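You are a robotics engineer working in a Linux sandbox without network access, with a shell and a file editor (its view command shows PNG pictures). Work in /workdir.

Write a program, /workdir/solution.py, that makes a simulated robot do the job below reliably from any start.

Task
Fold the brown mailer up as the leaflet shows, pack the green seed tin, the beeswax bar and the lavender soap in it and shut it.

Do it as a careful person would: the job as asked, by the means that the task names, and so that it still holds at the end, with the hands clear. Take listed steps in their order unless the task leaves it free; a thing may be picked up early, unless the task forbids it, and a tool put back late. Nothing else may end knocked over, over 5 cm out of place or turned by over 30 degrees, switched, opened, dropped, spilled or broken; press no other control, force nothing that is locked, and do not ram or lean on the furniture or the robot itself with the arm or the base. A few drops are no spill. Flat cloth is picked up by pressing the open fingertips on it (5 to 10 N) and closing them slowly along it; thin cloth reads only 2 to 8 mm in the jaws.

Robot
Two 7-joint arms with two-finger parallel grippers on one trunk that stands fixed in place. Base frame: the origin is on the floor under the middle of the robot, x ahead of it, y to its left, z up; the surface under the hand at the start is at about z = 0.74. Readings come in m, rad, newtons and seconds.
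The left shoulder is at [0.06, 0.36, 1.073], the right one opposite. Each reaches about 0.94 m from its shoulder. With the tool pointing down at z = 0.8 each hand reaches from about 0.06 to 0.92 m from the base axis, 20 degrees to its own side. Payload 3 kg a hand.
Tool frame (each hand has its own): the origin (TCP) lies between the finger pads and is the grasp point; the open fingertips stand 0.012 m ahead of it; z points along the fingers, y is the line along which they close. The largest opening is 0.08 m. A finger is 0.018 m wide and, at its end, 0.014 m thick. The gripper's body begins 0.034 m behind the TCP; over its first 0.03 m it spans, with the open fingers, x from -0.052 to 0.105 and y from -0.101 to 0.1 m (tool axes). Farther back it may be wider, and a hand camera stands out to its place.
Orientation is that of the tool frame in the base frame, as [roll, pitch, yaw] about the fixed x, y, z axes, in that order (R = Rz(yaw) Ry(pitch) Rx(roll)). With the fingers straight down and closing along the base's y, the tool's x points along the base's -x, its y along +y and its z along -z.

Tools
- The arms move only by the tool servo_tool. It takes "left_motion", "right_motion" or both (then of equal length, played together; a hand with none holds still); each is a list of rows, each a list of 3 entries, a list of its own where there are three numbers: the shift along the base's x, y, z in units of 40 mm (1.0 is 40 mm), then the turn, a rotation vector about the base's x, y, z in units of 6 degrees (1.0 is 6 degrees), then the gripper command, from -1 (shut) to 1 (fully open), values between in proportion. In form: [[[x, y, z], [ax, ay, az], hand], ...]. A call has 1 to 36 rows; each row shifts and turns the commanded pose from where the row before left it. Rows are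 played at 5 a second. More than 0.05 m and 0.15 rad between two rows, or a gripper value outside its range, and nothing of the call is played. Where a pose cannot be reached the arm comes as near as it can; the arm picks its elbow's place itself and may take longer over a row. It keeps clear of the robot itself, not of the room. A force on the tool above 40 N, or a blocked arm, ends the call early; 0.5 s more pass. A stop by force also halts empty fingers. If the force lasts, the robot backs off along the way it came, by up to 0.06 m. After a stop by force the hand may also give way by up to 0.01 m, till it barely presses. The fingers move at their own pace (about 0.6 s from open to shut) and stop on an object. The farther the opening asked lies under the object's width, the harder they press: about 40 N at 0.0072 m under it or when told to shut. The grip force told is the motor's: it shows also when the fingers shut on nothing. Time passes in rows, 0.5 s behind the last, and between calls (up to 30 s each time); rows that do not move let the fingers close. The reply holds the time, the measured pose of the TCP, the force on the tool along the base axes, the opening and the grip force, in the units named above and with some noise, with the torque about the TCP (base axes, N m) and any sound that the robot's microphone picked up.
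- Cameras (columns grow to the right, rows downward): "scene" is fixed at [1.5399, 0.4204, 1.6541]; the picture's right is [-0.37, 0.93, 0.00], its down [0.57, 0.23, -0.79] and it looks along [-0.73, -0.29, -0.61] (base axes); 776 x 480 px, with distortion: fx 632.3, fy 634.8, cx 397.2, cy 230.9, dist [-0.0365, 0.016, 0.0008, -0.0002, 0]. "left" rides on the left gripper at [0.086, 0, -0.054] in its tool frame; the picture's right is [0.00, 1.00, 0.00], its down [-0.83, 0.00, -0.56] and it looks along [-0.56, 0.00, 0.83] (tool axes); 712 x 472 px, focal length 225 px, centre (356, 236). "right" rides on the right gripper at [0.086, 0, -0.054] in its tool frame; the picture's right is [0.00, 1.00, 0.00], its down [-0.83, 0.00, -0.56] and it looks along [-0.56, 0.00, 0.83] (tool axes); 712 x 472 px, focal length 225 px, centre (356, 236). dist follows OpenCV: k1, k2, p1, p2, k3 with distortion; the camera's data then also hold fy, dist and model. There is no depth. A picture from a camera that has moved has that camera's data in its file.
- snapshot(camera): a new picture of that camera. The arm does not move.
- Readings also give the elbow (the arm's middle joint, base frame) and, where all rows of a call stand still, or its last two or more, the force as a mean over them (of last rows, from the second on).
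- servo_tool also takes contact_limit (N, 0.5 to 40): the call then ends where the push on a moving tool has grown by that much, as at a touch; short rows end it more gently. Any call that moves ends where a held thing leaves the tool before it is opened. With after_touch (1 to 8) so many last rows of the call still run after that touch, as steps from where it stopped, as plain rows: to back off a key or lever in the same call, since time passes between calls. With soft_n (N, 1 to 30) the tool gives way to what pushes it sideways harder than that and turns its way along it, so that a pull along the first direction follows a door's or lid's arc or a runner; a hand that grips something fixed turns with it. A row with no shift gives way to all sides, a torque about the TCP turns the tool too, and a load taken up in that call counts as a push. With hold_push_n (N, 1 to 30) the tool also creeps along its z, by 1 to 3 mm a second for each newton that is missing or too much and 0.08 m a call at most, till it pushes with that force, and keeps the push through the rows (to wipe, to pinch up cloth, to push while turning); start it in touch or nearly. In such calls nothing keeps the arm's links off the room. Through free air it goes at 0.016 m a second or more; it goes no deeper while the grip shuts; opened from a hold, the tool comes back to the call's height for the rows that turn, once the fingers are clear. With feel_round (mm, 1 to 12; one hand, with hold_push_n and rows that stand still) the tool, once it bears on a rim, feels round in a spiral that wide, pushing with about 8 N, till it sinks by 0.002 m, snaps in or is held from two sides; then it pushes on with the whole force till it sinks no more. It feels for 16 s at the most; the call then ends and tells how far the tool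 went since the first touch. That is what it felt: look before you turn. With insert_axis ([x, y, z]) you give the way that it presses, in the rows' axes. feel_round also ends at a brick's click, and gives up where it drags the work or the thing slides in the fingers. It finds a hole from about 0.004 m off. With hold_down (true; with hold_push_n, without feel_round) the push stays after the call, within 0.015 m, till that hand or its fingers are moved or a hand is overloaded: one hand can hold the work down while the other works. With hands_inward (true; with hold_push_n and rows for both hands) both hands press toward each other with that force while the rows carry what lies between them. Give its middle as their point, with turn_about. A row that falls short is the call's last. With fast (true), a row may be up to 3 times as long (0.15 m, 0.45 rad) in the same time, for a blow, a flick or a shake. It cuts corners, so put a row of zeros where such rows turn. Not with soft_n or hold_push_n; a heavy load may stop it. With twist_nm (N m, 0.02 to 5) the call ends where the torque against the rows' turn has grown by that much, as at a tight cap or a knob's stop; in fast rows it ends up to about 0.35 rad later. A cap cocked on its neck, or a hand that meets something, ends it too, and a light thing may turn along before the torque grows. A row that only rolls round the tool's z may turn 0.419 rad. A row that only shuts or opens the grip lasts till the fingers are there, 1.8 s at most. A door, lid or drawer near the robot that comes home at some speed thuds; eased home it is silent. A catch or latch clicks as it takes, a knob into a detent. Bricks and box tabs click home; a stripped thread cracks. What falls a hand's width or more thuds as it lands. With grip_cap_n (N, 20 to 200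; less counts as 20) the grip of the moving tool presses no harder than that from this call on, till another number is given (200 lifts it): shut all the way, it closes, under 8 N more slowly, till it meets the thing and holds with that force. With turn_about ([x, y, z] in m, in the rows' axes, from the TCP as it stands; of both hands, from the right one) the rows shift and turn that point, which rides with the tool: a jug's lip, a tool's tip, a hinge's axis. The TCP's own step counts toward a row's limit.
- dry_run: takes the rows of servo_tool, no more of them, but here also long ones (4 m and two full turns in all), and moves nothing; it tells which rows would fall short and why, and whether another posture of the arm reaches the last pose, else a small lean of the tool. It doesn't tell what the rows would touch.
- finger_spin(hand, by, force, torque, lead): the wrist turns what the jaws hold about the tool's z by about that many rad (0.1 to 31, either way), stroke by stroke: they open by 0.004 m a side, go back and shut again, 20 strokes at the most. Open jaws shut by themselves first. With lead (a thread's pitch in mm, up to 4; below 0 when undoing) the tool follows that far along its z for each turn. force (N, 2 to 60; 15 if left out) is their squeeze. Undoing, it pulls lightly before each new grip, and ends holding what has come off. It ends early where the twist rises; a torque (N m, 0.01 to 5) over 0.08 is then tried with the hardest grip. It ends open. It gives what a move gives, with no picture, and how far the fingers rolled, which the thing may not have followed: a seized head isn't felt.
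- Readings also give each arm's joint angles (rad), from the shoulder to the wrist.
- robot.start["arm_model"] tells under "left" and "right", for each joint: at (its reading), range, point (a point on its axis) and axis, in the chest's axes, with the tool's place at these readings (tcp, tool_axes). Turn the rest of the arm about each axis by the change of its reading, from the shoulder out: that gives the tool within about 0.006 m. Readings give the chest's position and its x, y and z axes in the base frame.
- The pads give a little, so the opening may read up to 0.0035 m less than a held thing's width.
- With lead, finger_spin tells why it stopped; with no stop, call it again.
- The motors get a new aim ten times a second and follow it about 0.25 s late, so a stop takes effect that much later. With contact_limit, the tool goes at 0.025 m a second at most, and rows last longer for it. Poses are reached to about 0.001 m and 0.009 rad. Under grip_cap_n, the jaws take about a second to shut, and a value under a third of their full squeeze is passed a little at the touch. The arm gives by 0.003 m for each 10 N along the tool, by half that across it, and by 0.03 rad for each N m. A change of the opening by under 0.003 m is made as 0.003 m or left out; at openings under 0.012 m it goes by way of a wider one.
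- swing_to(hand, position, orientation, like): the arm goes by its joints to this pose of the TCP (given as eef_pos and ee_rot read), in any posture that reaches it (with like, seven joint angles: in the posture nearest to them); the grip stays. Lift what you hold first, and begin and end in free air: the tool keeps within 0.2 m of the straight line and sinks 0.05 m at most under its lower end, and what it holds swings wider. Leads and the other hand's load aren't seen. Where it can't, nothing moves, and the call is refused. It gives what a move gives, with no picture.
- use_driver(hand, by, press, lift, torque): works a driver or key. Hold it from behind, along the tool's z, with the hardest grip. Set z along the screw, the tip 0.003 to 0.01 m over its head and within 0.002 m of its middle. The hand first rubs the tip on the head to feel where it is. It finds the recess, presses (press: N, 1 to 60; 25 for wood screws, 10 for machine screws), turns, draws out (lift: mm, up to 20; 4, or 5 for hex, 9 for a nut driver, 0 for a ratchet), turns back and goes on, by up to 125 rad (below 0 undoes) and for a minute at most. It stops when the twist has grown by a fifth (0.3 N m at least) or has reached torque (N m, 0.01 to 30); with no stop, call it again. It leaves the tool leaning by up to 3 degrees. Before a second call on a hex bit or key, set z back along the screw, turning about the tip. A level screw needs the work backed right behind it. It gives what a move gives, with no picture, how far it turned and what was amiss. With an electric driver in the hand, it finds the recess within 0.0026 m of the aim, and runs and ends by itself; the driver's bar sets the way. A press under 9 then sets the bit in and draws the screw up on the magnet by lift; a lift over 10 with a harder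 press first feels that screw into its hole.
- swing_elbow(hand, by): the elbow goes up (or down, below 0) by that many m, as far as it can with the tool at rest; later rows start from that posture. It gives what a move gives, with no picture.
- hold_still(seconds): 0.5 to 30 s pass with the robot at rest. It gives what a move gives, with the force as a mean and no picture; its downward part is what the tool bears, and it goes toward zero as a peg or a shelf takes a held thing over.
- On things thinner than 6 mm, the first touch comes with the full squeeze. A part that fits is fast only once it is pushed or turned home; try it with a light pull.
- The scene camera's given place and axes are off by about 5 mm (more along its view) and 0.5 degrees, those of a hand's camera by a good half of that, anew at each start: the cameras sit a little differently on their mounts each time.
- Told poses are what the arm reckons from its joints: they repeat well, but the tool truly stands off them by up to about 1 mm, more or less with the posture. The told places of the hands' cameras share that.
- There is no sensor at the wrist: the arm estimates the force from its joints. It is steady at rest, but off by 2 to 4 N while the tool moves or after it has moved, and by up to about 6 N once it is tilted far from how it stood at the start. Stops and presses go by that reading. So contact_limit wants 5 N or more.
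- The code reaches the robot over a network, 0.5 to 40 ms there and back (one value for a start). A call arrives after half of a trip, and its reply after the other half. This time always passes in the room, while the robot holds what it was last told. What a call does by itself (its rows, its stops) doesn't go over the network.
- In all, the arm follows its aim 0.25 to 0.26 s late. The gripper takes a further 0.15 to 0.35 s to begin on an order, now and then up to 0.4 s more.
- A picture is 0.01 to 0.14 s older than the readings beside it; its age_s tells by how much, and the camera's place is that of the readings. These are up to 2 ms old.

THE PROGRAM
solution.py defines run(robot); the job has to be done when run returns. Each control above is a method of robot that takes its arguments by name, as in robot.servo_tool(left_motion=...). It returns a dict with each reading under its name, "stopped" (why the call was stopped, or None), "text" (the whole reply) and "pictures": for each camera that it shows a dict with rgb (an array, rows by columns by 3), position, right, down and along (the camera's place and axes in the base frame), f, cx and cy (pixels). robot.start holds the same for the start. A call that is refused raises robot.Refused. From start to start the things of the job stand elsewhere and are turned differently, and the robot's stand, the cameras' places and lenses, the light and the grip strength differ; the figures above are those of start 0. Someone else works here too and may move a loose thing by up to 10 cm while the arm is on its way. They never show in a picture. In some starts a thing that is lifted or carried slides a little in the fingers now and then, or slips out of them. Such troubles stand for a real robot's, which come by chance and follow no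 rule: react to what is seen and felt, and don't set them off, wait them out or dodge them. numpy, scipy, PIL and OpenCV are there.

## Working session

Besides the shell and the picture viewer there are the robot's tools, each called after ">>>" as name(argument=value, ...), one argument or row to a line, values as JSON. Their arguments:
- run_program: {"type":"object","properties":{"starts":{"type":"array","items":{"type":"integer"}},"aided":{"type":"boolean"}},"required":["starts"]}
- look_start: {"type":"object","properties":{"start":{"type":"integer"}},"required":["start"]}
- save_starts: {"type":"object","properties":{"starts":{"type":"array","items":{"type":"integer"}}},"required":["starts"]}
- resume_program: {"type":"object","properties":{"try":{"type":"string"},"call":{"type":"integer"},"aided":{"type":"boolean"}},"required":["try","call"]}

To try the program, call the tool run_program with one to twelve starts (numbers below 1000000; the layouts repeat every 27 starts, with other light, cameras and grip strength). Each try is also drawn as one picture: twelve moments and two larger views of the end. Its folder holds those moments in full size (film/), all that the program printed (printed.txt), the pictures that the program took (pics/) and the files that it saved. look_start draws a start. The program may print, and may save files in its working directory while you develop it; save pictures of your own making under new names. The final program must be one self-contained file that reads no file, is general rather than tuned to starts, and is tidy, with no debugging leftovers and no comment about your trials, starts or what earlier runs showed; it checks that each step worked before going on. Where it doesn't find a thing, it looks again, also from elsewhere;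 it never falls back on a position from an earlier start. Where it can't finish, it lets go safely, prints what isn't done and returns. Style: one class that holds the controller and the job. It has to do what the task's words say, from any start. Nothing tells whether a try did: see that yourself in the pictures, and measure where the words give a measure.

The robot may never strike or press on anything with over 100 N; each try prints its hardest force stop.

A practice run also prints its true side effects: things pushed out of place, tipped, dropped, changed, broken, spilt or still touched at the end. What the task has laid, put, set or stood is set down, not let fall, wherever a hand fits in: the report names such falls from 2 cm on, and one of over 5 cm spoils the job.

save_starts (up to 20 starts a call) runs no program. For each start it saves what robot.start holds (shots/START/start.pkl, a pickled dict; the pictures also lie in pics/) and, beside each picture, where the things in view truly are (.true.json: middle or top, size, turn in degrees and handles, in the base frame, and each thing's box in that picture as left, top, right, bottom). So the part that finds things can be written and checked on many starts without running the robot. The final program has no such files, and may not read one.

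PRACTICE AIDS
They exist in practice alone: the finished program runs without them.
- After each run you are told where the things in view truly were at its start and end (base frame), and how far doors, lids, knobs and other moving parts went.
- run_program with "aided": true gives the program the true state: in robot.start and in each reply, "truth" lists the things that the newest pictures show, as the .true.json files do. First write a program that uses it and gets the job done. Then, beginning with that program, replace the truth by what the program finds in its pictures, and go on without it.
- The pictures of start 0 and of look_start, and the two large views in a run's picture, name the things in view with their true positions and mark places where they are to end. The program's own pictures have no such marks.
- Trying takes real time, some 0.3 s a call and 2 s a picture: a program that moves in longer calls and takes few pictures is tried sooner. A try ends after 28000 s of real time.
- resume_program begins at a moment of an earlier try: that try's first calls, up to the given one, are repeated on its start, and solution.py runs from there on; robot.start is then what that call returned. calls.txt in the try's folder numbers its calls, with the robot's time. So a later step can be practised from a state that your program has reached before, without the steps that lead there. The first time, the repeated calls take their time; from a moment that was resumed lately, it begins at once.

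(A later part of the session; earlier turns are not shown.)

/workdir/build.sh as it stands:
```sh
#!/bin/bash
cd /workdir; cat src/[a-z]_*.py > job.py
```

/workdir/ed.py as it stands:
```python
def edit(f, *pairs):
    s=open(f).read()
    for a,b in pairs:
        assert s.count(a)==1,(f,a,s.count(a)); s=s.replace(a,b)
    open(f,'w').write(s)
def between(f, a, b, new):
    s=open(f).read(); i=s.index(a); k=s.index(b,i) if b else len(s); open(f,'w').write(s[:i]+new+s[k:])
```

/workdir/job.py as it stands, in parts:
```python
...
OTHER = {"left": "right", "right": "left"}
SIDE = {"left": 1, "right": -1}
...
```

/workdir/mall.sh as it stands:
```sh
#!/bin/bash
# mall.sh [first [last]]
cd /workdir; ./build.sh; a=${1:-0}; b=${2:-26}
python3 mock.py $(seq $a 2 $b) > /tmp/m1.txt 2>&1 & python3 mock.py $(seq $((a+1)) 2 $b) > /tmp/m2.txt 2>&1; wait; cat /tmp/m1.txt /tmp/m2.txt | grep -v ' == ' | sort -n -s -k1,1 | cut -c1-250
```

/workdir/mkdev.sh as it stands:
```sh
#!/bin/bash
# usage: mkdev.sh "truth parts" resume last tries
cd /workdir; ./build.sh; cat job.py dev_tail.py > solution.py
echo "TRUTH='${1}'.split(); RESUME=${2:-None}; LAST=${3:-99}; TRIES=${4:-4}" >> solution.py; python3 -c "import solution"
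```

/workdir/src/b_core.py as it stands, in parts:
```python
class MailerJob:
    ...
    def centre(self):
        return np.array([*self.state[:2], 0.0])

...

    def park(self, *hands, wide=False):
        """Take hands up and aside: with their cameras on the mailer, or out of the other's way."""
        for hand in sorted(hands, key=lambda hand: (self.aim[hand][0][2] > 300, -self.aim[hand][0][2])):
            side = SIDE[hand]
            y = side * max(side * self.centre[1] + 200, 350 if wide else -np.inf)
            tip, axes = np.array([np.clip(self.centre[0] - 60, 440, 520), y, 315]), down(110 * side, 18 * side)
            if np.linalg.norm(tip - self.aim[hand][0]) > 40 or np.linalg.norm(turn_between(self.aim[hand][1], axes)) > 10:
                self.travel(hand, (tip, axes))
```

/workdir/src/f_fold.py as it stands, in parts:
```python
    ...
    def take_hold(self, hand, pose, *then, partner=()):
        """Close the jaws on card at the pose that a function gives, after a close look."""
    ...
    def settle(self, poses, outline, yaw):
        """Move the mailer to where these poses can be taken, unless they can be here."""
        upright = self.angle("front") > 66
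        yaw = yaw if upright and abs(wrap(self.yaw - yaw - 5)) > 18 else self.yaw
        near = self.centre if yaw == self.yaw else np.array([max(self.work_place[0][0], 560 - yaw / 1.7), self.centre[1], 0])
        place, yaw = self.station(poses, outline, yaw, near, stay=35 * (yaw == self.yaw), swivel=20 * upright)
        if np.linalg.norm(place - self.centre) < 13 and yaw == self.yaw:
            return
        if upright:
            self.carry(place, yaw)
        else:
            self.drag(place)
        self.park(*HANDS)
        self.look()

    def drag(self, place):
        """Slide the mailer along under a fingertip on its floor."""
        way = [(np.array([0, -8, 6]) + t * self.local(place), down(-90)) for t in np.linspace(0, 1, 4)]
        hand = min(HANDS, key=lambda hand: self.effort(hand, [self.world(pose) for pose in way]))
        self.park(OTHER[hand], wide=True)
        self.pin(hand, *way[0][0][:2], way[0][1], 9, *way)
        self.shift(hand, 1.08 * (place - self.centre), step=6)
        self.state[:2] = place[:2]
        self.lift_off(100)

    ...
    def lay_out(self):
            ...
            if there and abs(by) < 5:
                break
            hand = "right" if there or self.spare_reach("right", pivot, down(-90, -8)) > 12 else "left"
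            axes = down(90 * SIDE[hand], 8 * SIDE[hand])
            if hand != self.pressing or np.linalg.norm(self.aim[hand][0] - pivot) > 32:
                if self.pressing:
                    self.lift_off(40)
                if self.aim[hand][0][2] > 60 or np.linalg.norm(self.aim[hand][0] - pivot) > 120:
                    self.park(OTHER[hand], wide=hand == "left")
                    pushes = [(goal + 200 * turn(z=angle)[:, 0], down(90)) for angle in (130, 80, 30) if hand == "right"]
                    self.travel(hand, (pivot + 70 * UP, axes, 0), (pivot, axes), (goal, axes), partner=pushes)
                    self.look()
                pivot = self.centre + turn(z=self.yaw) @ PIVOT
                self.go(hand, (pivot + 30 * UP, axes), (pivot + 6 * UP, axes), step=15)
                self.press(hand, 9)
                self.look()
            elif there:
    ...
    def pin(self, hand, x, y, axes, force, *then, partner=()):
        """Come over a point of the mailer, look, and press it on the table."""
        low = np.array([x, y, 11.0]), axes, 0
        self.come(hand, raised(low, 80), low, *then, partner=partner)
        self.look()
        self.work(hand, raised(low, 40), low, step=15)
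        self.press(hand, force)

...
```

```bash
cd /workdir && grep -n "wide" src/*.py && cat > /tmp/e9.py <<'EOF'
from ed import *
between('src/b_core.py','    def park(self','            tip, axes = np.array([np.clip(self.centre[0] - 60','''    def make_way(self, hand, *places):
        """Take the other hand well out of the way of this one's work, which may lead to these places."""
        other = OTHER[hand]
        self.park(other, least=max([350, *(SIDE[other] * place[1] + 230 for place in places)]))

    def park(self, *hands, least=-np.inf):
        """Take hands up and aside, with their cameras on the mailer."""
        for hand in sorted(hands, key=lambda hand: (self.aim[hand][0][2] > 300, -self.aim[hand][0][2])):
            side = SIDE[hand]
            y = side * max(side * self.centre[1] + 200, least)
''')
edit('src/e_goods.py',('self.park(OTHER[hand], wide=True)','self.make_way(hand)'))
edit('src/f_fold.py',('''        self.park(OTHER[hand], wide=True)
        self.pin(''','''        self.make_way(hand, place)
        self.pin('''),('''        self.park(OTHER[hand], wide=True)
        self.take_hold(''','''        self.make_way(hand, place)
        self.take_hold('''),
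('self.park(OTHER[hand], wide=hand == "left")','self.park(OTHER[hand], least=350 if hand == "left" else -np.inf)'),
('swivel=20 * upright','swivel=10 * upright'))
EOF
PYTHONPATH=. python3 /tmp/e9.py && time ./mall.sh 0 53
```

```text
src/b_core.py:386:    def park(self, *hands, wide=False):
src/b_core.py:390:            y = side * max(side * self.centre[1] + 200, 350 if wide else -np.inf)
src/e_goods.py:67:            self.park(OTHER[hand], wide=True)
src/f_fold.py:120:        self.park(OTHER[hand], wide=True)
src/f_fold.py:138:        self.park(OTHER[hand], wide=True)
src/f_fold.py:185:                    self.park(OTHER[hand], wide=hand == "left")
 4 standing both walls up [ 666. -134.   -4.] c31 1s link=12[lw6-card fold_walls:1458]
19 packing the beeswax ba [613. 110. -90.] c15 0s room=-1[pick:1009<put_in:1110<pack:1097]
41 packing the lavender s [613.  37. -90.] c18 1s miss=-18[rise:445<put_in:1111<pack:1097]
42 packing the green seed [ 601.  205. -100.] c17 1s room=2[pick:1009<put_in:1110<pack:1097]
46 packing the beeswax ba [613. 113. -90.] c15 0s room=-1[pick:1009<put_in:1110<pack:1097]
real	6m58.292s
user	13m38.345s
sys	0m1.185s
```

```bash
cd /workdir && ./mkdev.sh "" None 99 6 && rm -rf bak/src_074 && cp -r src bak/src_074 && tail -1 solution.py && df -h /workdir | tail -1
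```

```text
TRUTH=''.split(); RESUME=None; LAST=99; TRIES=6
/dev/vda        252G  4.1G   78G   6% /
```

>>> run_program(
  starts=[25,4,7,12,15,10,0,3],
  aided=true,
)

```text
start 25: the program ran to its end; ended at 1157 s after 693 calls; force stops 2, the hardest at 40 N; side effects: none; picture: runs/074_start25/film.png
truly, at the start (base frame, m): brown mailer middle [0.589, 0.232, 0.741], turned 22.0 degrees; green seed tin middle [0.917, 0.14, 0.748], turned -47.0 degrees; brown mailer inside top [0.588, 0.236, 0.743], turned 22.0 degrees; beeswax bar middle [0.875, 0.278, 0.748], turned -87.0 degrees; lavender soap middle [0.344, 0.261, 0.749], turned -139.0 degrees; mailer leaflet middle [0.602, -0.114, 0.873], turned -177.0 degrees; brown mailer left lid wing middle [0.434, 0.342, 0.741], turned to 0.0 degrees (shut 90.0, open 0.0); brown mailer front wall middle [0.619, 0.158, 0.741], turned to 0.0 degrees (shut 90.0, open 0.0); brown mailer left front ear middle [0.514, 0.117, 0.741], turned to -0.0 degrees (shut 90.0, open 0.0); brown mailer left back ear middle [0.456, 0.264, 0.741], turned to 0.0 degrees (shut 90.0, open 0.0); brown mailer lid middle [0.53, 0.38, 0.741], turned to -0.0 degrees (shut 90.0, open 0.0); brown mailer tuck flap middle [0.502, 0.45, 0.741], turned to -0.0 degrees (shut 90.0, open 0.0); brown mailer right front ear middle [0.723, 0.2, 0.741], turned to -0.0 degrees (shut 90.0, open 0.0); brown mailer back wall middle [0.559, 0.307, 0.741], turned to -0.0 degrees (shut 90.0, open 0.0); brown mailer left outer wall middle [0.475, 0.187, 0.741], turned to -0.0 degrees (shut 90.0, open 0.0); brown mailer left wall top middle [0.445, 0.175, 0.741], turned to -0.0 degrees (shut 90.0, open 0.0)
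truly, at the end (base frame, m): brown mailer middle [0.489, 0.168, 0.741], turned -1.0 degrees; mailer leaflet middle [0.602, -0.114, 0.873], turned -177.0 degrees; brown mailer left wall top middle [0.399, 0.17, 0.799], turned to 90.8 degrees (shut 90.0, open 0.0); brown mailer back wall middle [0.49, 0.219, 0.771], turned to 90.9 degrees (shut 90.0, open 0.0); brown mailer lid middle [0.489, 0.169, 0.797], turned to 91.5 degrees (shut 90.0, open 0.0); brown mailer front wall middle [0.488, 0.116, 0.77], turned to 89.3 degrees (shut 90.0, open 0.0); brown mailer tuck flap middle [0.488, 0.119, 0.77], turned to 88.1 degrees (shut 90.0, open 0.0); brown mailer left inner wall middle [0.403, 0.17, 0.771], turned to 88.5 degrees (shut 90.0, open 0.0); brown mailer left outer wall middle [0.396, 0.17, 0.771], turned to 89.5 degrees (shut 90.0, open 0.0); brown mailer right wall top middle [0.579, 0.166, 0.8], turned to 88.5 degrees (shut 90.0, open 0.0); brown mailer right lid wing middle [0.57, 0.168, 0.776], turned to 94.0 degrees (shut 90.0, open 0.0); brown mailer right inner wall middle [0.575, 0.166, 0.772], turned to 90.8 degrees (shut 90.0, open 0.0); brown mailer right outer wall middle [0.583, 0.166, 0.771], turned to 89.5 degrees (shut 90.0, open 0.0)
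truly, parts that move: brown mailer left lid wing turns from 90 (shut) to 0 (open) degrees: 0 at the start, -1.3 to 160.6 on the way, 95.3 at the end; brown mailer front wall turns from 90 (shut) to 0 (open) degrees: 0 at the start, 0 to 145 on the way, 89.3 at the end; brown mailer left front ear turns from 90 (shut) to 0 (open) degrees: -0 at the start, -19.5 to 162.1 on the way, 89.4 at the end; brown mailer left back ear turns from 90 (shut) to 0 (open) degrees: 0 at the start, -61.3 to 164.9 on the way, 89.5 at the end; brown mailer lid turns from 90 (shut) to 0 (open) degrees: -0 at the start, -52 to 91.5 on the way, 91.5 at the end; brown mailer tuck flap turns from 90 (shut) to 0 (open) degrees: -0 at the start, -0.9 to 116.6 on the way, 88.1 at the end; brown mailer right front ear turns from 90 (shut) to 0 (open) degrees: -0 at the start, -19.5 to 164.9 on the way, 89.4 at the end; brown mailer back wall turns from 90 (shut) to 0 (open) degrees: -0 at the start, -0 to 156.8 on the way, 90.9 at the end
packing the lavender soap: stopped in row 4 (left hand): the force on the tool passed its limit at 40 N (the readings are from after the stop); the commanded pose is now the measured one
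The mailer is folded, packed and shut.

start 4: the program ran to its end; ended at 1143 s after 652 calls; force stops 2, the hardest at 40 N; side effects: none; picture: runs/074_start4/film.png
truly, at the start (base frame, m): brown mailer middle [0.632, 0.202, 0.741], turned -95.0 degrees; green seed tin middle [0.825, 0.456, 0.748], turned -132.0 degrees; brown mailer inside top [0.636, 0.201, 0.743], turned -95.0 degrees; beeswax bar middle [0.713, 0.502, 0.748], turned 57.0 degrees; lavender soap middle [0.784, -0.059, 0.749], turned -104.0 degrees; brown mailer right inner wall middle [0.617, 0.016, 0.741], turned to -0.0 degrees (shut 90.0, open 0.0); brown mailer right front ear middle [0.544, 0.096, 0.741], turned to -0.0 degrees (shut 90.0, open 0.0); brown mailer right wall top middle [0.619, 0.047, 0.741], turned to -0.0 degrees (shut 90.0, open 0.0); brown mailer right outer wall middle [0.622, 0.079, 0.741], turned to -0.0 degrees (shut 90.0, open 0.0); brown mailer left front ear middle [0.562, 0.32, 0.741], turned to -0.0 degrees (shut 90.0, open 0.0); brass wing nut middle [0.628, 0.585, 0.764], turned -90.0 degrees; brown mailer left inner wall middle [0.647, 0.387, 0.741], turned to -0.0 degrees (shut 90.0, open 0.0); oak stave middle [0.612, 0.667, 0.8], turned -180.0 degrees; brown mailer left wall top middle [0.644, 0.356, 0.741], turned to -0.0 degrees (shut 90.0, open 0.0); brown mailer left outer wall middle [0.642, 0.324, 0.741], turned to -0.0 degrees (shut 90.0, open 0.0); brass wing nut middle [0.68, 0.585, 0.764], turned -90.0 degrees
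truly, at the end (base frame, m): brown mailer middle [0.659, 0.015, 0.741], turned 0.0 degrees; brown mailer left wall top middle [0.568, 0.015, 0.8], turned to 88.5 degrees (shut 90.0, open 0.0); brown mailer left lid wing middle [0.578, 0.017, 0.777], turned to 92.6 degrees (shut 90.0, open 0.0); brown mailer back wall middle [0.659, 0.066, 0.771], turned to 90.1 degrees (shut 90.0, open 0.0); brown mailer left outer wall middle [0.565, 0.015, 0.771], turned to 89.5 degrees (shut 90.0, open 0.0); brown mailer lid middle [0.659, 0.016, 0.798], turned to 91.4 degrees (shut 90.0, open 0.0); brown mailer front wall middle [0.658, -0.037, 0.77], turned to 89.5 degrees (shut 90.0, open 0.0); brown mailer tuck flap middle [0.658, -0.034, 0.771], turned to 88.0 degrees (shut 90.0, open 0.0); brown mailer right wall top middle [0.749, 0.014, 0.8], turned to 89.6 degrees (shut 90.0, open 0.0); brown mailer right inner wall middle [0.745, 0.014, 0.771], turned to 89.7 degrees (shut 90.0, open 0.0); brown mailer right outer wall middle [0.752, 0.014, 0.771], turned to 89.5 degrees (shut 90.0, open 0.0)
truly, parts that move: brown mailer right inner wall turns from 90 (shut) to 0 (open) degrees: -0 at the start, -0 to 108.9 on the way, 89.7 at the end; brown mailer right front ear turns from 90 (shut) to 0 (open) degrees: -0 at the start, -19.9 to 160.6 on the way, 89.4 at the end; brown mailer right wall top turns from 90 (shut) to 0 (open) degrees: -0 at the start, -0 to 98.6 on the way, 89.6 at the end; brown mailer right outer wall turns from 90 (shut) to 0 (open) degrees: -0 at the start, -0 to 90.6 on the way, 89.5 at the end; brown mailer left front ear turns from 90 (shut) to 0 (open) degrees: -0 at the start, -19.9 to 161.8 on the way, 89.4 at the end; brown mailer left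 inner wall turns from 90 (shut) to 0 (open) degrees: -0 at the start, -0.1 to 109.2 on the way, 90.8 at the end; brown mailer left wall top turns from 90 (shut) to 0 (open) degrees: -0 at the start, -0.6 to 97.4 on the way, 88.5 at the end; brown mailer left outer wall turns from 90 (shut) to 0 (open) degrees: -0 at the start, -0 to 90.7 on the way, 89.5 at the end
creasing the back wall: stopped in row 14 (right hand): the force on the tool passed its limit at 40 N (the readings are from after the stop); the commanded pose is now the measured one
The mailer is folded, packed and shut.

start 7: the program ran to its end; ended at 1143 s after 681 calls; force stops 1, the hardest at 40 N; side effects: none; picture: runs/074_start7/film.png
truly, at the start (base frame, m): brown mailer middle [0.551, 0.177, 0.741], turned -148.0 degrees; green seed tin middle [0.932, 0.212, 0.748], turned -115.0 degrees; brown mailer inside top [0.553, 0.174, 0.743], turned -148.0 degrees; beeswax bar middle [0.81, -0.023, 0.748], turned -38.0 degrees; lavender soap middle [0.354, 0.256, 0.749], turned -130.0 degrees; mailer leaflet middle [0.539, -0.217, 0.873], turned 179.0 degrees; brown mailer right lid wing middle [0.55, -0.013, 0.741], turned to 0.0 degrees (shut 90.0, open 0.0); brown mailer right back ear middle [0.499, 0.05, 0.741], turned to 0.0 degrees (shut 90.0, open 0.0); brown mailer tuck flap middle [0.677, -0.021, 0.741], turned to -0.0 degrees (shut 90.0, open 0.0); brown mailer lid middle [0.637, 0.043, 0.741], turned to -0.0 degrees (shut 90.0, open 0.0); brown mailer left front ear middle [0.604, 0.304, 0.741], turned to -0.0 degrees (shut 90.0, open 0.0); brown mailer front wall middle [0.508, 0.245, 0.741], turned to 0.0 degrees (shut 90.0, open 0.0); brown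 mailer back wall middle [0.595, 0.109, 0.741], turned to -0.0 degrees (shut 90.0, open 0.0); brown mailer right inner wall middle [0.394, 0.077, 0.741], turned to -0.0 degrees (shut 90.0, open 0.0); brown mailer right wall top middle [0.421, 0.094, 0.741], turned to -0.0 degrees (shut 90.0, open 0.0); brown mailer right outer wall middle [0.448, 0.112, 0.741], turned to -0.0 degrees (shut 90.0, open 0.0)
truly, at the end (base frame, m): brown mailer middle [0.537, 0.131, 0.741], turned 0.0 degrees; mailer leaflet middle [0.539, -0.217, 0.873], turned 179.0 degrees; brown mailer left wall top middle [0.446, 0.132, 0.799], turned to 91.8 degrees (shut 90.0, open 0.0); brown mailer back wall middle [0.537, 0.182, 0.771], turned to 90.7 degrees (shut 90.0, open 0.0); brown mailer front wall middle [0.536, 0.079, 0.77], turned to 89.4 degrees (shut 90.0, open 0.0); brown mailer lid middle [0.537, 0.132, 0.798], turned to 91.5 degrees (shut 90.0, open 0.0); brown mailer tuck flap middle [0.536, 0.083, 0.77], turned to 88.0 degrees (shut 90.0, open 0.0); brown mailer left inner wall middle [0.45, 0.132, 0.771], turned to 87.5 degrees (shut 90.0, open 0.0); brown mailer left outer wall middle [0.443, 0.132, 0.771], turned to 89.5 degrees (shut 90.0, open 0.0); brown mailer right wall top middle [0.627, 0.131, 0.8], turned to 88.5 degrees (shut 90.0, open 0.0); brown mailer right lid wing middle [0.618, 0.132, 0.777], turned to 92.1 degrees (shut 90.0, open 0.0); brown mailer right inner wall middle [0.623, 0.131, 0.772], turned to 90.8 degrees (shut 90.0, open 0.0); brown mailer right outer wall middle [0.63, 0.131, 0.771], turned to 89.5 degrees (shut 90.0, open 0.0)
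truly, parts that move: brown mailer right lid wing turns from 90 (shut) to 0 (open) degrees: 0 at the start, -1.1 to 155.7 on the way, 92.1 at the end; brown mailer right back ear turns from 90 (shut) to 0 (open) degrees: 0 at the start, -55 to 162.9 on the way, 89.5 at the end; brown mailer tuck flap turns from 90 (shut) to 0 (open) degrees: -0 at the start, -0.4 to 116.8 on the way, 88 at the end; brown mailer lid turns from 90 (shut) to 0 (open) degrees: -0 at the start, -51.4 to 91.5 on the way, 91.5 at the end; brown mailer left front ear turns from 90 (shut) to 0 (open) degrees: -0 at the start, -21.1 to 161.5 on the way, 89.4 at the end; brown mailer front wall turns from 90 (shut) to 0 (open) degrees: 0 at the start, 0 to 145.6 on the way, 89.4 at the end; brown mailer back wall turns from 90 (shut) to 0 (open) degrees: -0 at the start, -0 to 155.1 on the way, 90.7 at the end; brown mailer right inner wall turns from 90 (shut) to 0 (open) degrees: -0 at the start, -0 to 108.7 on the way, 90.8 at the end
making room: the beeswax bar slipped out of the jaws
The mailer is folded, packed and shut.

start 12: the program ran to its end; ended at 1078 s after 616 calls; force stops 1, the hardest at 40 N; side effects: none; picture: runs/074_start12/film.png
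truly, at the start (base frame, m): brown mailer middle [0.65, 0.282, 0.741], turned -72.0 degrees; green seed tin middle [0.644, 0.582, 0.748], turned 119.0 degrees; brown mailer inside top [0.654, 0.283, 0.743], turned -72.0 degrees; beeswax bar middle [0.755, 0.548, 0.748], turned 91.0 degrees; lavender soap middle [0.618, -0.024, 0.749], turned 4.0 degrees; brown mailer left front ear middle [0.54, 0.364, 0.741], turned to -0.0 degrees (shut 90.0, open 0.0); brown mailer left inner wall middle [0.592, 0.459, 0.741], turned to -0.0 degrees (shut 90.0, open 0.0); brown mailer left wall top middle [0.602, 0.429, 0.741], turned to -0.0 degrees (shut 90.0, open 0.0); brown mailer left outer wall middle [0.612, 0.398, 0.741], turned to -0.0 degrees (shut 90.0, open 0.0); brown mailer right front ear middle [0.61, 0.15, 0.741], turned to -0.0 degrees (shut 90.0, open 0.0); brown mailer front wall middle [0.574, 0.257, 0.741], turned to 0.0 degrees (shut 90.0, open 0.0); brown mailer right wall top middle [0.698, 0.135, 0.741], turned to -0.0 degrees (shut 90.0, open 0.0); brown mailer right inner wall middle [0.708, 0.105, 0.741], turned to -0.0 degrees (shut 90.0, open 0.0); brown mailer right outer wall middle [0.688, 0.165, 0.741], turned to -0.0 degrees (shut 90.0, open 0.0); brown mailer left back ear middle [0.69, 0.413, 0.741], turned to 0.0 degrees (shut 90.0, open 0.0); brown mailer right back ear middle [0.76, 0.199, 0.741], turned to 0.0 degrees (shut 90.0, open 0.0)
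truly, at the end (base frame, m): brown mailer left wall top middle [0.569, 0.021, 0.8], turned to 89.5 degrees (shut 90.0, open 0.0); brown mailer left lid wing middle [0.578, 0.023, 0.776], turned to 93.1 degrees (shut 90.0, open 0.0); brown mailer back wall middle [0.659, 0.072, 0.771], turned to 90.8 degrees (shut 90.0, open 0.0); brown mailer left outer wall middle [0.565, 0.021, 0.771], turned to 89.5 degrees (shut 90.0, open 0.0); brown mailer front wall middle [0.659, -0.031, 0.77], turned to 89.4 degrees (shut 90.0, open 0.0); brown mailer lid middle [0.659, 0.022, 0.797], turned to 91.5 degrees (shut 90.0, open 0.0); brown mailer right wall top middle [0.749, 0.021, 0.799], turned to 90.6 degrees (shut 90.0, open 0.0); brown mailer right inner wall middle [0.745, 0.021, 0.771], turned to 88.7 degrees (shut 90.0, open 0.0); brown mailer right outer wall middle [0.752, 0.021, 0.771], turned to 89.5 degrees (shut 90.0, open 0.0)
truly, parts that move: brown mailer left front ear turns from 90 (shut) to 0 (open) degrees: -0 at the start, -18.8 to 163 on the way, 89.4 at the end; brown mailer left inner wall turns from 90 (shut) to 0 (open) degrees: -0 at the start, -0.5 to 110.2 on the way, 89.8 at the end; brown mailer left wall top turns from 90 (shut) to 0 (open) degrees: -0 at the start, -0.9 to 98.3 on the way, 89.5 at the end; brown mailer left outer wall turns from 90 (shut) to 0 (open) degrees: -0 at the start, -0.1 to 90.6 on the way, 89.5 at the end; brown mailer right front ear turns from 90 (shut) to 0 (open) degrees: -0 at the start, -18.8 to 162.9 on the way, 89.4 at the end; brown mailer front wall turns from 90 (shut) to 0 (open) degrees: 0 at the start, 0 to 144.8 on the way, 89.4 at the end; brown mailer right wall top turns from 90 (shut) to 0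 (open) degrees: -0 at the start, -0 to 98.9 on the way, 90.6 at the end; brown mailer right inner wall turns from 90 (shut) to 0 (open) degrees: -0 at the start, -0 to 99.6 on the way, 88.7 at the end
The mailer is folded, packed and shut.

start 15: the program ran to its end; ended at 1219 s after 707 calls; force stops 0; side effects: none; picture: runs/074_start15/film.png
truly, at the start (base frame, m): brown mailer middle [0.627, 0.125, 0.741], turned 64.0 degrees; green seed tin middle [0.925, 0.202, 0.748], turned 8.0 degrees; brown mailer inside top [0.623, 0.127, 0.743], turned 64.0 degrees; beeswax bar middle [0.826, 0.262, 0.748], turned -11.0 degrees; lavender soap middle [0.313, 0.192, 0.749], turned -170.0 degrees; mailer leaflet middle [0.7, -0.194, 0.873], turned -171.0 degrees; brown mailer tuck flap middle [0.415, 0.226, 0.741], turned to -0.0 degrees (shut 90.0, open 0.0); brown mailer right lid wing middle [0.527, 0.287, 0.741], turned to 0.0 degrees (shut 90.0, open 0.0); brown mailer lid middle [0.483, 0.194, 0.741], turned to -0.0 degrees (shut 90.0, open 0.0); brown mailer right back ear middle [0.604, 0.261, 0.741], turned to 0.0 degrees (shut 90.0, open 0.0); brown mailer left inner wall middle [0.546, -0.043, 0.741], turned to -0.0 degrees (shut 90.0, open 0.0); brown mailer left front ear middle [0.65, -0.01, 0.741], turned to -0.0 degrees (shut 90.0, open 0.0); brown mailer back wall middle [0.554, 0.16, 0.741], turned to -0.0 degrees (shut 90.0, open 0.0); brown mailer left wall top middle [0.56, -0.015, 0.741], turned to -0.0 degrees (shut 90.0, open 0.0); brown mailer left lid wing middle [0.438, 0.101, 0.741], turned to 0.0 degrees (shut 90.0, open 0.0); brown mailer left outer wall middle [0.574, 0.015, 0.741], turned to -0.0 degrees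 (shut 90.0, open 0.0)
truly, at the end (base frame, m): brown mailer middle [0.547, 0.122, 0.741], turned -1.0 degrees; brown mailer left wall top middle [0.457, 0.122, 0.799], turned to 91.3 degrees (shut 90.0, open 0.0); brown mailer back wall middle [0.548, 0.173, 0.771], turned to 89.9 degrees (shut 90.0, open 0.0); brown mailer tuck flap middle [0.547, 0.073, 0.773], turned to 89.1 degrees (shut 90.0, open 0.0); brown mailer lid middle [0.547, 0.123, 0.799], turned to 90.4 degrees (shut 90.0, open 0.0); mailer leaflet middle [0.7, -0.194, 0.873], turned -171.0 degrees; brown mailer front wall middle [0.547, 0.07, 0.77], turned to 90.3 degrees (shut 90.0, open 0.0); brown mailer left inner wall middle [0.461, 0.122, 0.771], turned to 88.0 degrees (shut 90.0, open 0.0); brown mailer left outer wall middle [0.454, 0.122, 0.771], turned to 89.5 degrees (shut 90.0, open 0.0); brown mailer right wall top middle [0.638, 0.121, 0.8], turned to 88.3 degrees (shut 90.0, open 0.0); brown mailer right lid wing middle [0.628, 0.122, 0.778], turned to 92.4 degrees (shut 90.0, open 0.0); brown mailer right inner wall middle [0.634, 0.121, 0.772], turned to 91.0 degrees (shut 90.0, open 0.0); brown mailer right outer wall middle [0.641, 0.121, 0.771], turned to 89.5 degrees (shut 90.0, open 0.0)
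truly, parts that move: brown mailer tuck flap turns from 90 (shut) to 0 (open) degrees: -0 at the start, -0.5 to 116.5 on the way, 89.1 at the end; brown mailer right lid wing turns from 90 (shut) to 0 (open) degrees: 0 at the start, -1.1 to 155.4 on the way, 92.4 at the end; brown mailer lid turns from 90 (shut) to 0 (open) degrees: -0 at the start, -45.1 to 90.5 on the way, 90.4 at the end; brown mailer right back ear turns from 90 (shut) to 0 (open) degrees: 0 at the start, -44.6 to 160.1 on the way, 89.4 at the end; brown mailer left inner wall turns from 90 (shut) to 0 (open) degrees: -0 at the start, -0 to 108.5 on the way, 88 at the end; brown mailer left front ear turns from 90 (shut) to 0 (open) degrees: -0 at the start, -17.6 to 162.5 on the way, 89.9 at the end; brown mailer back wall turns from 90 (shut) to 0 (open) degrees: -0 at the start, -0 to 152.1 on the way, 89.9 at the end; brown mailer left wall top turns from 90 (shut) to 0 (open) degrees: -0 at the start, -0 to 97.7 on the way, 91.3 at the end
folding the tuck flap: the fingers came down on the card
folding the tuck flap: the jaws missed the card
The mailer is folded, packed and shut.

start 10: the program ran to its end; ended at 993 s after 569 calls; force stops 2, the hardest at 40 N; side effects: none; picture: runs/074_start10/film.png
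truly, at the start (base frame, m): brown mailer middle [0.545, 0.191, 0.741], turned 180.0 degrees; green seed tin middle [0.851, 0.013, 0.748], turned 18.0 degrees; brown mailer inside top [0.545, 0.187, 0.743], turned 180.0 degrees; beeswax bar middle [0.904, 0.13, 0.748], turned 138.0 degrees; lavender soap middle [0.284, 0.092, 0.749], turned 176.0 degrees; mailer leaflet middle [0.582, -0.213, 0.873], turned -179.0 degrees; brown mailer tuck flap middle [0.545, -0.043, 0.741], turned to -0.0 degrees (shut 90.0, open 0.0); brown mailer right lid wing middle [0.442, 0.032, 0.741], turned to 0.0 degrees (shut 90.0, open 0.0); brown mailer lid middle [0.545, 0.032, 0.741], turned to -0.0 degrees (shut 90.0, open 0.0); brown mailer front wall middle [0.545, 0.271, 0.741], turned to 0.0 degrees (shut 90.0, open 0.0); brown mailer right back ear middle [0.433, 0.112, 0.741], turned to 0.0 degrees (shut 90.0, open 0.0); brown mailer back wall middle [0.545, 0.111, 0.741], turned to -0.0 degrees (shut 90.0, open 0.0); brown mailer right front ear middle [0.433, 0.27, 0.741], turned to -0.0 degrees (shut 90.0, open 0.0); brown mailer left lid wing middle [0.648, 0.031, 0.741], turned to 0.0 degrees (shut 90.0, open 0.0); brown mailer left front ear middle [0.658, 0.27, 0.741], turned to -0.0 degrees (shut 90.0, open 0.0); brown mailer right outer wall middle [0.423, 0.191, 0.741], turned to -0.0 degrees (shut 90.0, open 0.0)
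truly, at the end (base frame, m): brown mailer middle [0.616, 0.219, 0.741], turned -92.0 degrees; green seed tin middle [0.35, 0.037, 0.748], turned -55.0 degrees; beeswax bar middle [0.399, -0.019, 0.748], turned 110.0 degrees; lavender soap middle [0.216, 0.148, 0.749], turned -173.0 degrees; brown mailer front wall middle [0.564, 0.221, 0.77], turned to 89.5 degrees (shut 90.0, open 0.0); brown mailer right wall top middle [0.612, 0.129, 0.799], turned to 90.5 degrees (shut 90.0, open 0.0); brown mailer right inner wall middle [0.612, 0.133, 0.771], turned to 88.7 degrees (shut 90.0, open 0.0); brown mailer right outer wall middle [0.612, 0.125, 0.771], turned to 89.5 degrees (shut 90.0, open 0.0)
truly, parts that move: brown mailer tuck flap turns from 90 (shut) to 0 (open) degrees: -0 at the start, -1.4 to 90.3 on the way, 52.5 at the end; brown mailer right lid wing turns from 90 (shut) to 0 (open) degrees: 0 at the start, -1 to 162.5 on the way, 95.6 at the end; brown mailer lid turns from 90 (shut) to 0 (open) degrees: -0 at the start, -52.9 to 0.7 on the way, -27.3 at the end; brown mailer front wall turns from 90 (shut) to 0 (open) degrees: 0 at the start, 0 to 145.9 on the way, 89.5 at the end; brown mailer right back ear turns from 90 (shut) to 0 (open) degrees: 0 at the start, -52.8 to 166.5 on the way, 89.5 at the end; brown mailer back wall turns from 90 (shut) to 0 (open) degrees: -0 at the start, -0 to 154.3 on the way, 90.4 at the end; brown mailer right front ear turns from 90 (shut) to 0 (open) degrees: -0 at the start, -21.8 to 160.4 on the way, 89.4 at the end; brown mailer left lid wing turns from 90 (shut) to 0 (open) degrees: 0 at the start, 0 to 160.1 on the way, 95.5 at the end
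packing the lavender soap: no free way for the left hand
packing the lavender soap: no free way for the left hand
packing the lavender soap: no free way for the left hand
packing the lavender soap: no free way for the left hand
packing the lavender soap: no free way for the left hand
Not done: packing the lavender soap, packing the green seed tin, packing the beeswax bar, shutting the lid

start 0: the program ran to its end; ended at 1235 s after 761 calls; force stops 3, the hardest at 40 N; side effects: none; picture: runs/074_start0/film.png
truly, at the start (base frame, m): brown mailer middle [0.638, -0.013, 0.741], turned 174.0 degrees; green seed tin middle [0.896, -0.129, 0.748], turned -173.0 degrees; brown mailer inside top [0.637, -0.017, 0.743], turned 174.0 degrees; beeswax bar middle [0.81, -0.166, 0.748], turned -101.0 degrees; lavender soap middle [0.43, 0.097, 0.749], turned -162.0 degrees; mailer leaflet middle [0.482, -0.362, 0.873], turned 177.0 degrees; brown mailer right front ear middle [0.533, 0.077, 0.741], turned to -0.0 degrees (shut 90.0, open 0.0); brown mailer right wall top middle [0.483, 0.002, 0.741], turned to -0.0 degrees (shut 90.0, open 0.0); brown mailer right outer wall middle [0.516, -0.001, 0.741], turned to -0.0 degrees (shut 90.0, open 0.0); brown mailer right inner wall middle [0.452, 0.006, 0.741], turned to -0.0 degrees (shut 90.0, open 0.0); brown mailer front wall middle [0.645, 0.067, 0.741], turned to 0.0 degrees (shut 90.0, open 0.0); brown mailer right lid wing middle [0.519, -0.162, 0.741], turned to 0.0 degrees (shut 90.0, open 0.0); brown mailer tuck flap middle [0.615, -0.246, 0.741], turned to -0.0 degrees (shut 90.0, open 0.0); brown mailer lid middle [0.622, -0.171, 0.741], turned to -0.0 degrees (shut 90.0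, open 0.0); brown mailer right back ear middle [0.518, -0.08, 0.741], turned to 0.0 degrees (shut 90.0, open 0.0); brown mailer back wall middle [0.63, -0.093, 0.741], turned to -0.0 degrees (shut 90.0, open 0.0)
truly, at the end (base frame, m): brown mailer middle [0.563, 0.043, 0.741], turned -1.0 degrees; mailer leaflet middle [0.482, -0.362, 0.873], turned 177.0 degrees; brown mailer left wall top middle [0.473, 0.044, 0.8], turned to 90.1 degrees (shut 90.0, open 0.0); brown mailer back wall middle [0.564, 0.094, 0.771], turned to 90.7 degrees (shut 90.0, open 0.0); brown mailer lid middle [0.563, 0.044, 0.798], turned to 91.5 degrees (shut 90.0, open 0.0); brown mailer front wall middle [0.562, -0.009, 0.77], turned to 89.3 degrees (shut 90.0, open 0.0); brown mailer tuck flap middle [0.563, -0.005, 0.77], turned to 88.0 degrees (shut 90.0, open 0.0); brown mailer left inner wall middle [0.477, 0.044, 0.771], turned to 89.1 degrees (shut 90.0, open 0.0); brown mailer left outer wall middle [0.47, 0.044, 0.771], turned to 89.5 degrees (shut 90.0, open 0.0); brown mailer right wall top middle [0.653, 0.042, 0.8], turned to 88.2 degrees (shut 90.0, open 0.0); brown mailer right inner wall middle [0.65, 0.042, 0.772], turned to 91.1 degrees (shut 90.0, open 0.0); brown mailer right outer wall middle [0.657, 0.042, 0.771], turned to 89.5 degrees (shut 90.0, open 0.0)
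truly, parts that move: brown mailer right front ear turns from 90 (shut) to 0 (open) degrees: -0 at the start, -21.1 to 162.6 on the way, 89.4 at the end; brown mailer right wall top turns from 90 (shut) to 0 (open) degrees: -0 at the start, -0.4 to 98.9 on the way, 88.2 at the end; brown mailer right outer wall turns from 90 (shut) to 0 (open) degrees: -0 at the start, -0 to 90.6 on the way, 89.5 at the end; brown mailer right inner wall turns from 90 (shut) to 0 (open) degrees: -0 at the start, -0.2 to 109.9 on the way, 91.1 at the end; brown mailer front wall turns from 90 (shut) to 0 (open) degrees: 0 at the start, 0 to 145.6 on the way, 89.3 at the end; brown mailer right lid wing turns from 90 (shut) to 0 (open) degrees: 0 at the start, -0.8 to 161.4 on the way, 96.1 at the end; brown mailer tuck flap turns from 90 (shut) to 0 (open) degrees: -0 at the start, -2.4 to 115.7 on the way, 88 at the end; brown mailer lid turns from 90 (shut) to 0 (open) degrees: -0 at the start, -47.7 to 91.5 on the way, 91.5 at the end
making room: stopped in row 7 (left hand): the held thing left the tool; the commanded pose is now the measured one
making room: stopped in row 24 (right hand): the held thing left the tool; the commanded pose is now the measured one
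laying the blank out: stopped in row 11 (left hand): the force on the tool passed its limit at 40 N (the readings are from after the stop); the commanded pose is now the measured one
locking a side wall: stopped in row 1 (left hand): the force on the tool passed its limit at 40 N (the readings are from after the stop); the commanded pose is now the measured one
The mailer is folded, packed and shut.

start 3: the program ran to its end; ended at 1059 s after 585 calls; force stops 1, the hardest at 40 N; side effects: none; picture: runs/074_start3/film.png
truly, at the start (base frame, m): brown mailer middle [0.541, -0.034, 0.741], turned -46.0 degrees; green seed tin middle [0.839, 0.044, 0.748], turned 88.0 degrees; brown mailer inside top [0.544, -0.032, 0.743], turned -46.0 degrees; beeswax bar middle [0.805, -0.041, 0.748], turned -89.0 degrees; lavender soap middle [0.287, -0.095, 0.749], turned 170.0 degrees; mailer leaflet middle [0.562, -0.351, 0.873], turned -178.0 degrees; brown mailer left back ear middle [0.521, 0.102, 0.741], turned to 0.0 degrees (shut 90.0, open 0.0); brown mailer left lid wing middle [0.585, 0.151, 0.741], turned to 0.0 degrees (shut 90.0, open 0.0); brown mailer left wall top middle [0.434, 0.077, 0.741], turned to -0.0 degrees (shut 90.0, open 0.0); brown mailer left outer wall middle [0.457, 0.054, 0.741], turned to -0.0 degrees (shut 90.0, open 0.0); brown mailer left inner wall middle [0.412, 0.1, 0.741], turned to -0.0 degrees (shut 90.0, open 0.0); brown mailer right front ear middle [0.562, -0.17, 0.741], turned to -0.0 degrees (shut 90.0, open 0.0); brown mailer back wall middle [0.6, 0.022, 0.741], turned to -0.0 degrees (shut 90.0, open 0.0); brown mailer right wall top middle [0.649, -0.146, 0.741], turned to -0.0 degrees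 (shut 90.0, open 0.0); brown mailer lid middle [0.656, 0.076, 0.741], turned to -0.0 degrees (shut 90.0, open 0.0); brown mailer right outer wall middle [0.626, -0.123, 0.741], turned to -0.0 degrees (shut 90.0, open 0.0)
truly, at the end (base frame, m): brown mailer middle [0.561, 0.087, 0.741], turned 0.0 degrees; brown mailer left wall top middle [0.471, 0.087, 0.799], turned to 91.1 degrees (shut 90.0, open 0.0); mailer leaflet middle [0.562, -0.351, 0.873], turned -178.0 degrees; brown mailer back wall middle [0.561, 0.138, 0.771], turned to 90.9 degrees (shut 90.0, open 0.0); brown mailer front wall middle [0.561, 0.035, 0.77], turned to 89.4 degrees (shut 90.0, open 0.0); brown mailer lid middle [0.561, 0.087, 0.797], turned to 91.5 degrees (shut 90.0, open 0.0); brown mailer left lid wing middle [0.481, 0.088, 0.776], turned to 95.3 degrees (shut 90.0, open 0.0); brown mailer left outer wall middle [0.467, 0.087, 0.771], turned to 89.5 degrees (shut 90.0, open 0.0); brown mailer right wall top middle [0.651, 0.087, 0.8], turned to 90.0 degrees (shut 90.0, open 0.0); brown mailer right inner wall middle [0.647, 0.087, 0.771], turned to 89.3 degrees (shut 90.0, open 0.0); brown mailer right outer wall middle [0.654, 0.087, 0.771], turned to 89.5 degrees (shut 90.0, open 0.0)
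truly, parts that move: brown mailer left back ear turns from 90 (shut) to 0 (open) degrees: 0 at the start, -48.1 to 165 on the way, 89.4 at the end; brown mailer left lid wing turns from 90 (shut) to 0 (open) degrees: 0 at the start, 0 to 160.6 on the way, 95.3 at the end; brown mailer left wall top turns from 90 (shut) to 0 (open) degrees: -0 at the start, -0 to 97.4 on the way, 91.1 at the end; brown mailer left outer wall turns from 90 (shut) to 0 (open) degrees: -0 at the start, -0 to 90.9 on the way, 89.5 at the end; brown mailer left inner wall turns from 90 (shut) to 0 (open) degrees: -0 at the start, -0 to 108.8 on the way, 88.2 at the end; brown mailer right front ear turns from 90 (shut) to 0 (open) degrees: -0 at the start, -19.4 to 164.4 on the way, 89.4 at the end; brown mailer back wall turns from 90 (shut) to 0 (open) degrees: -0 at the start, -0 to 153.1 on the way, 90.9 at the end; brown mailer right wall top turns from 90 (shut) to 0 (open) degrees: -0 at the start, -0 to 99 on the way, 90 at the end
The mailer is folded, packed and shut.
```

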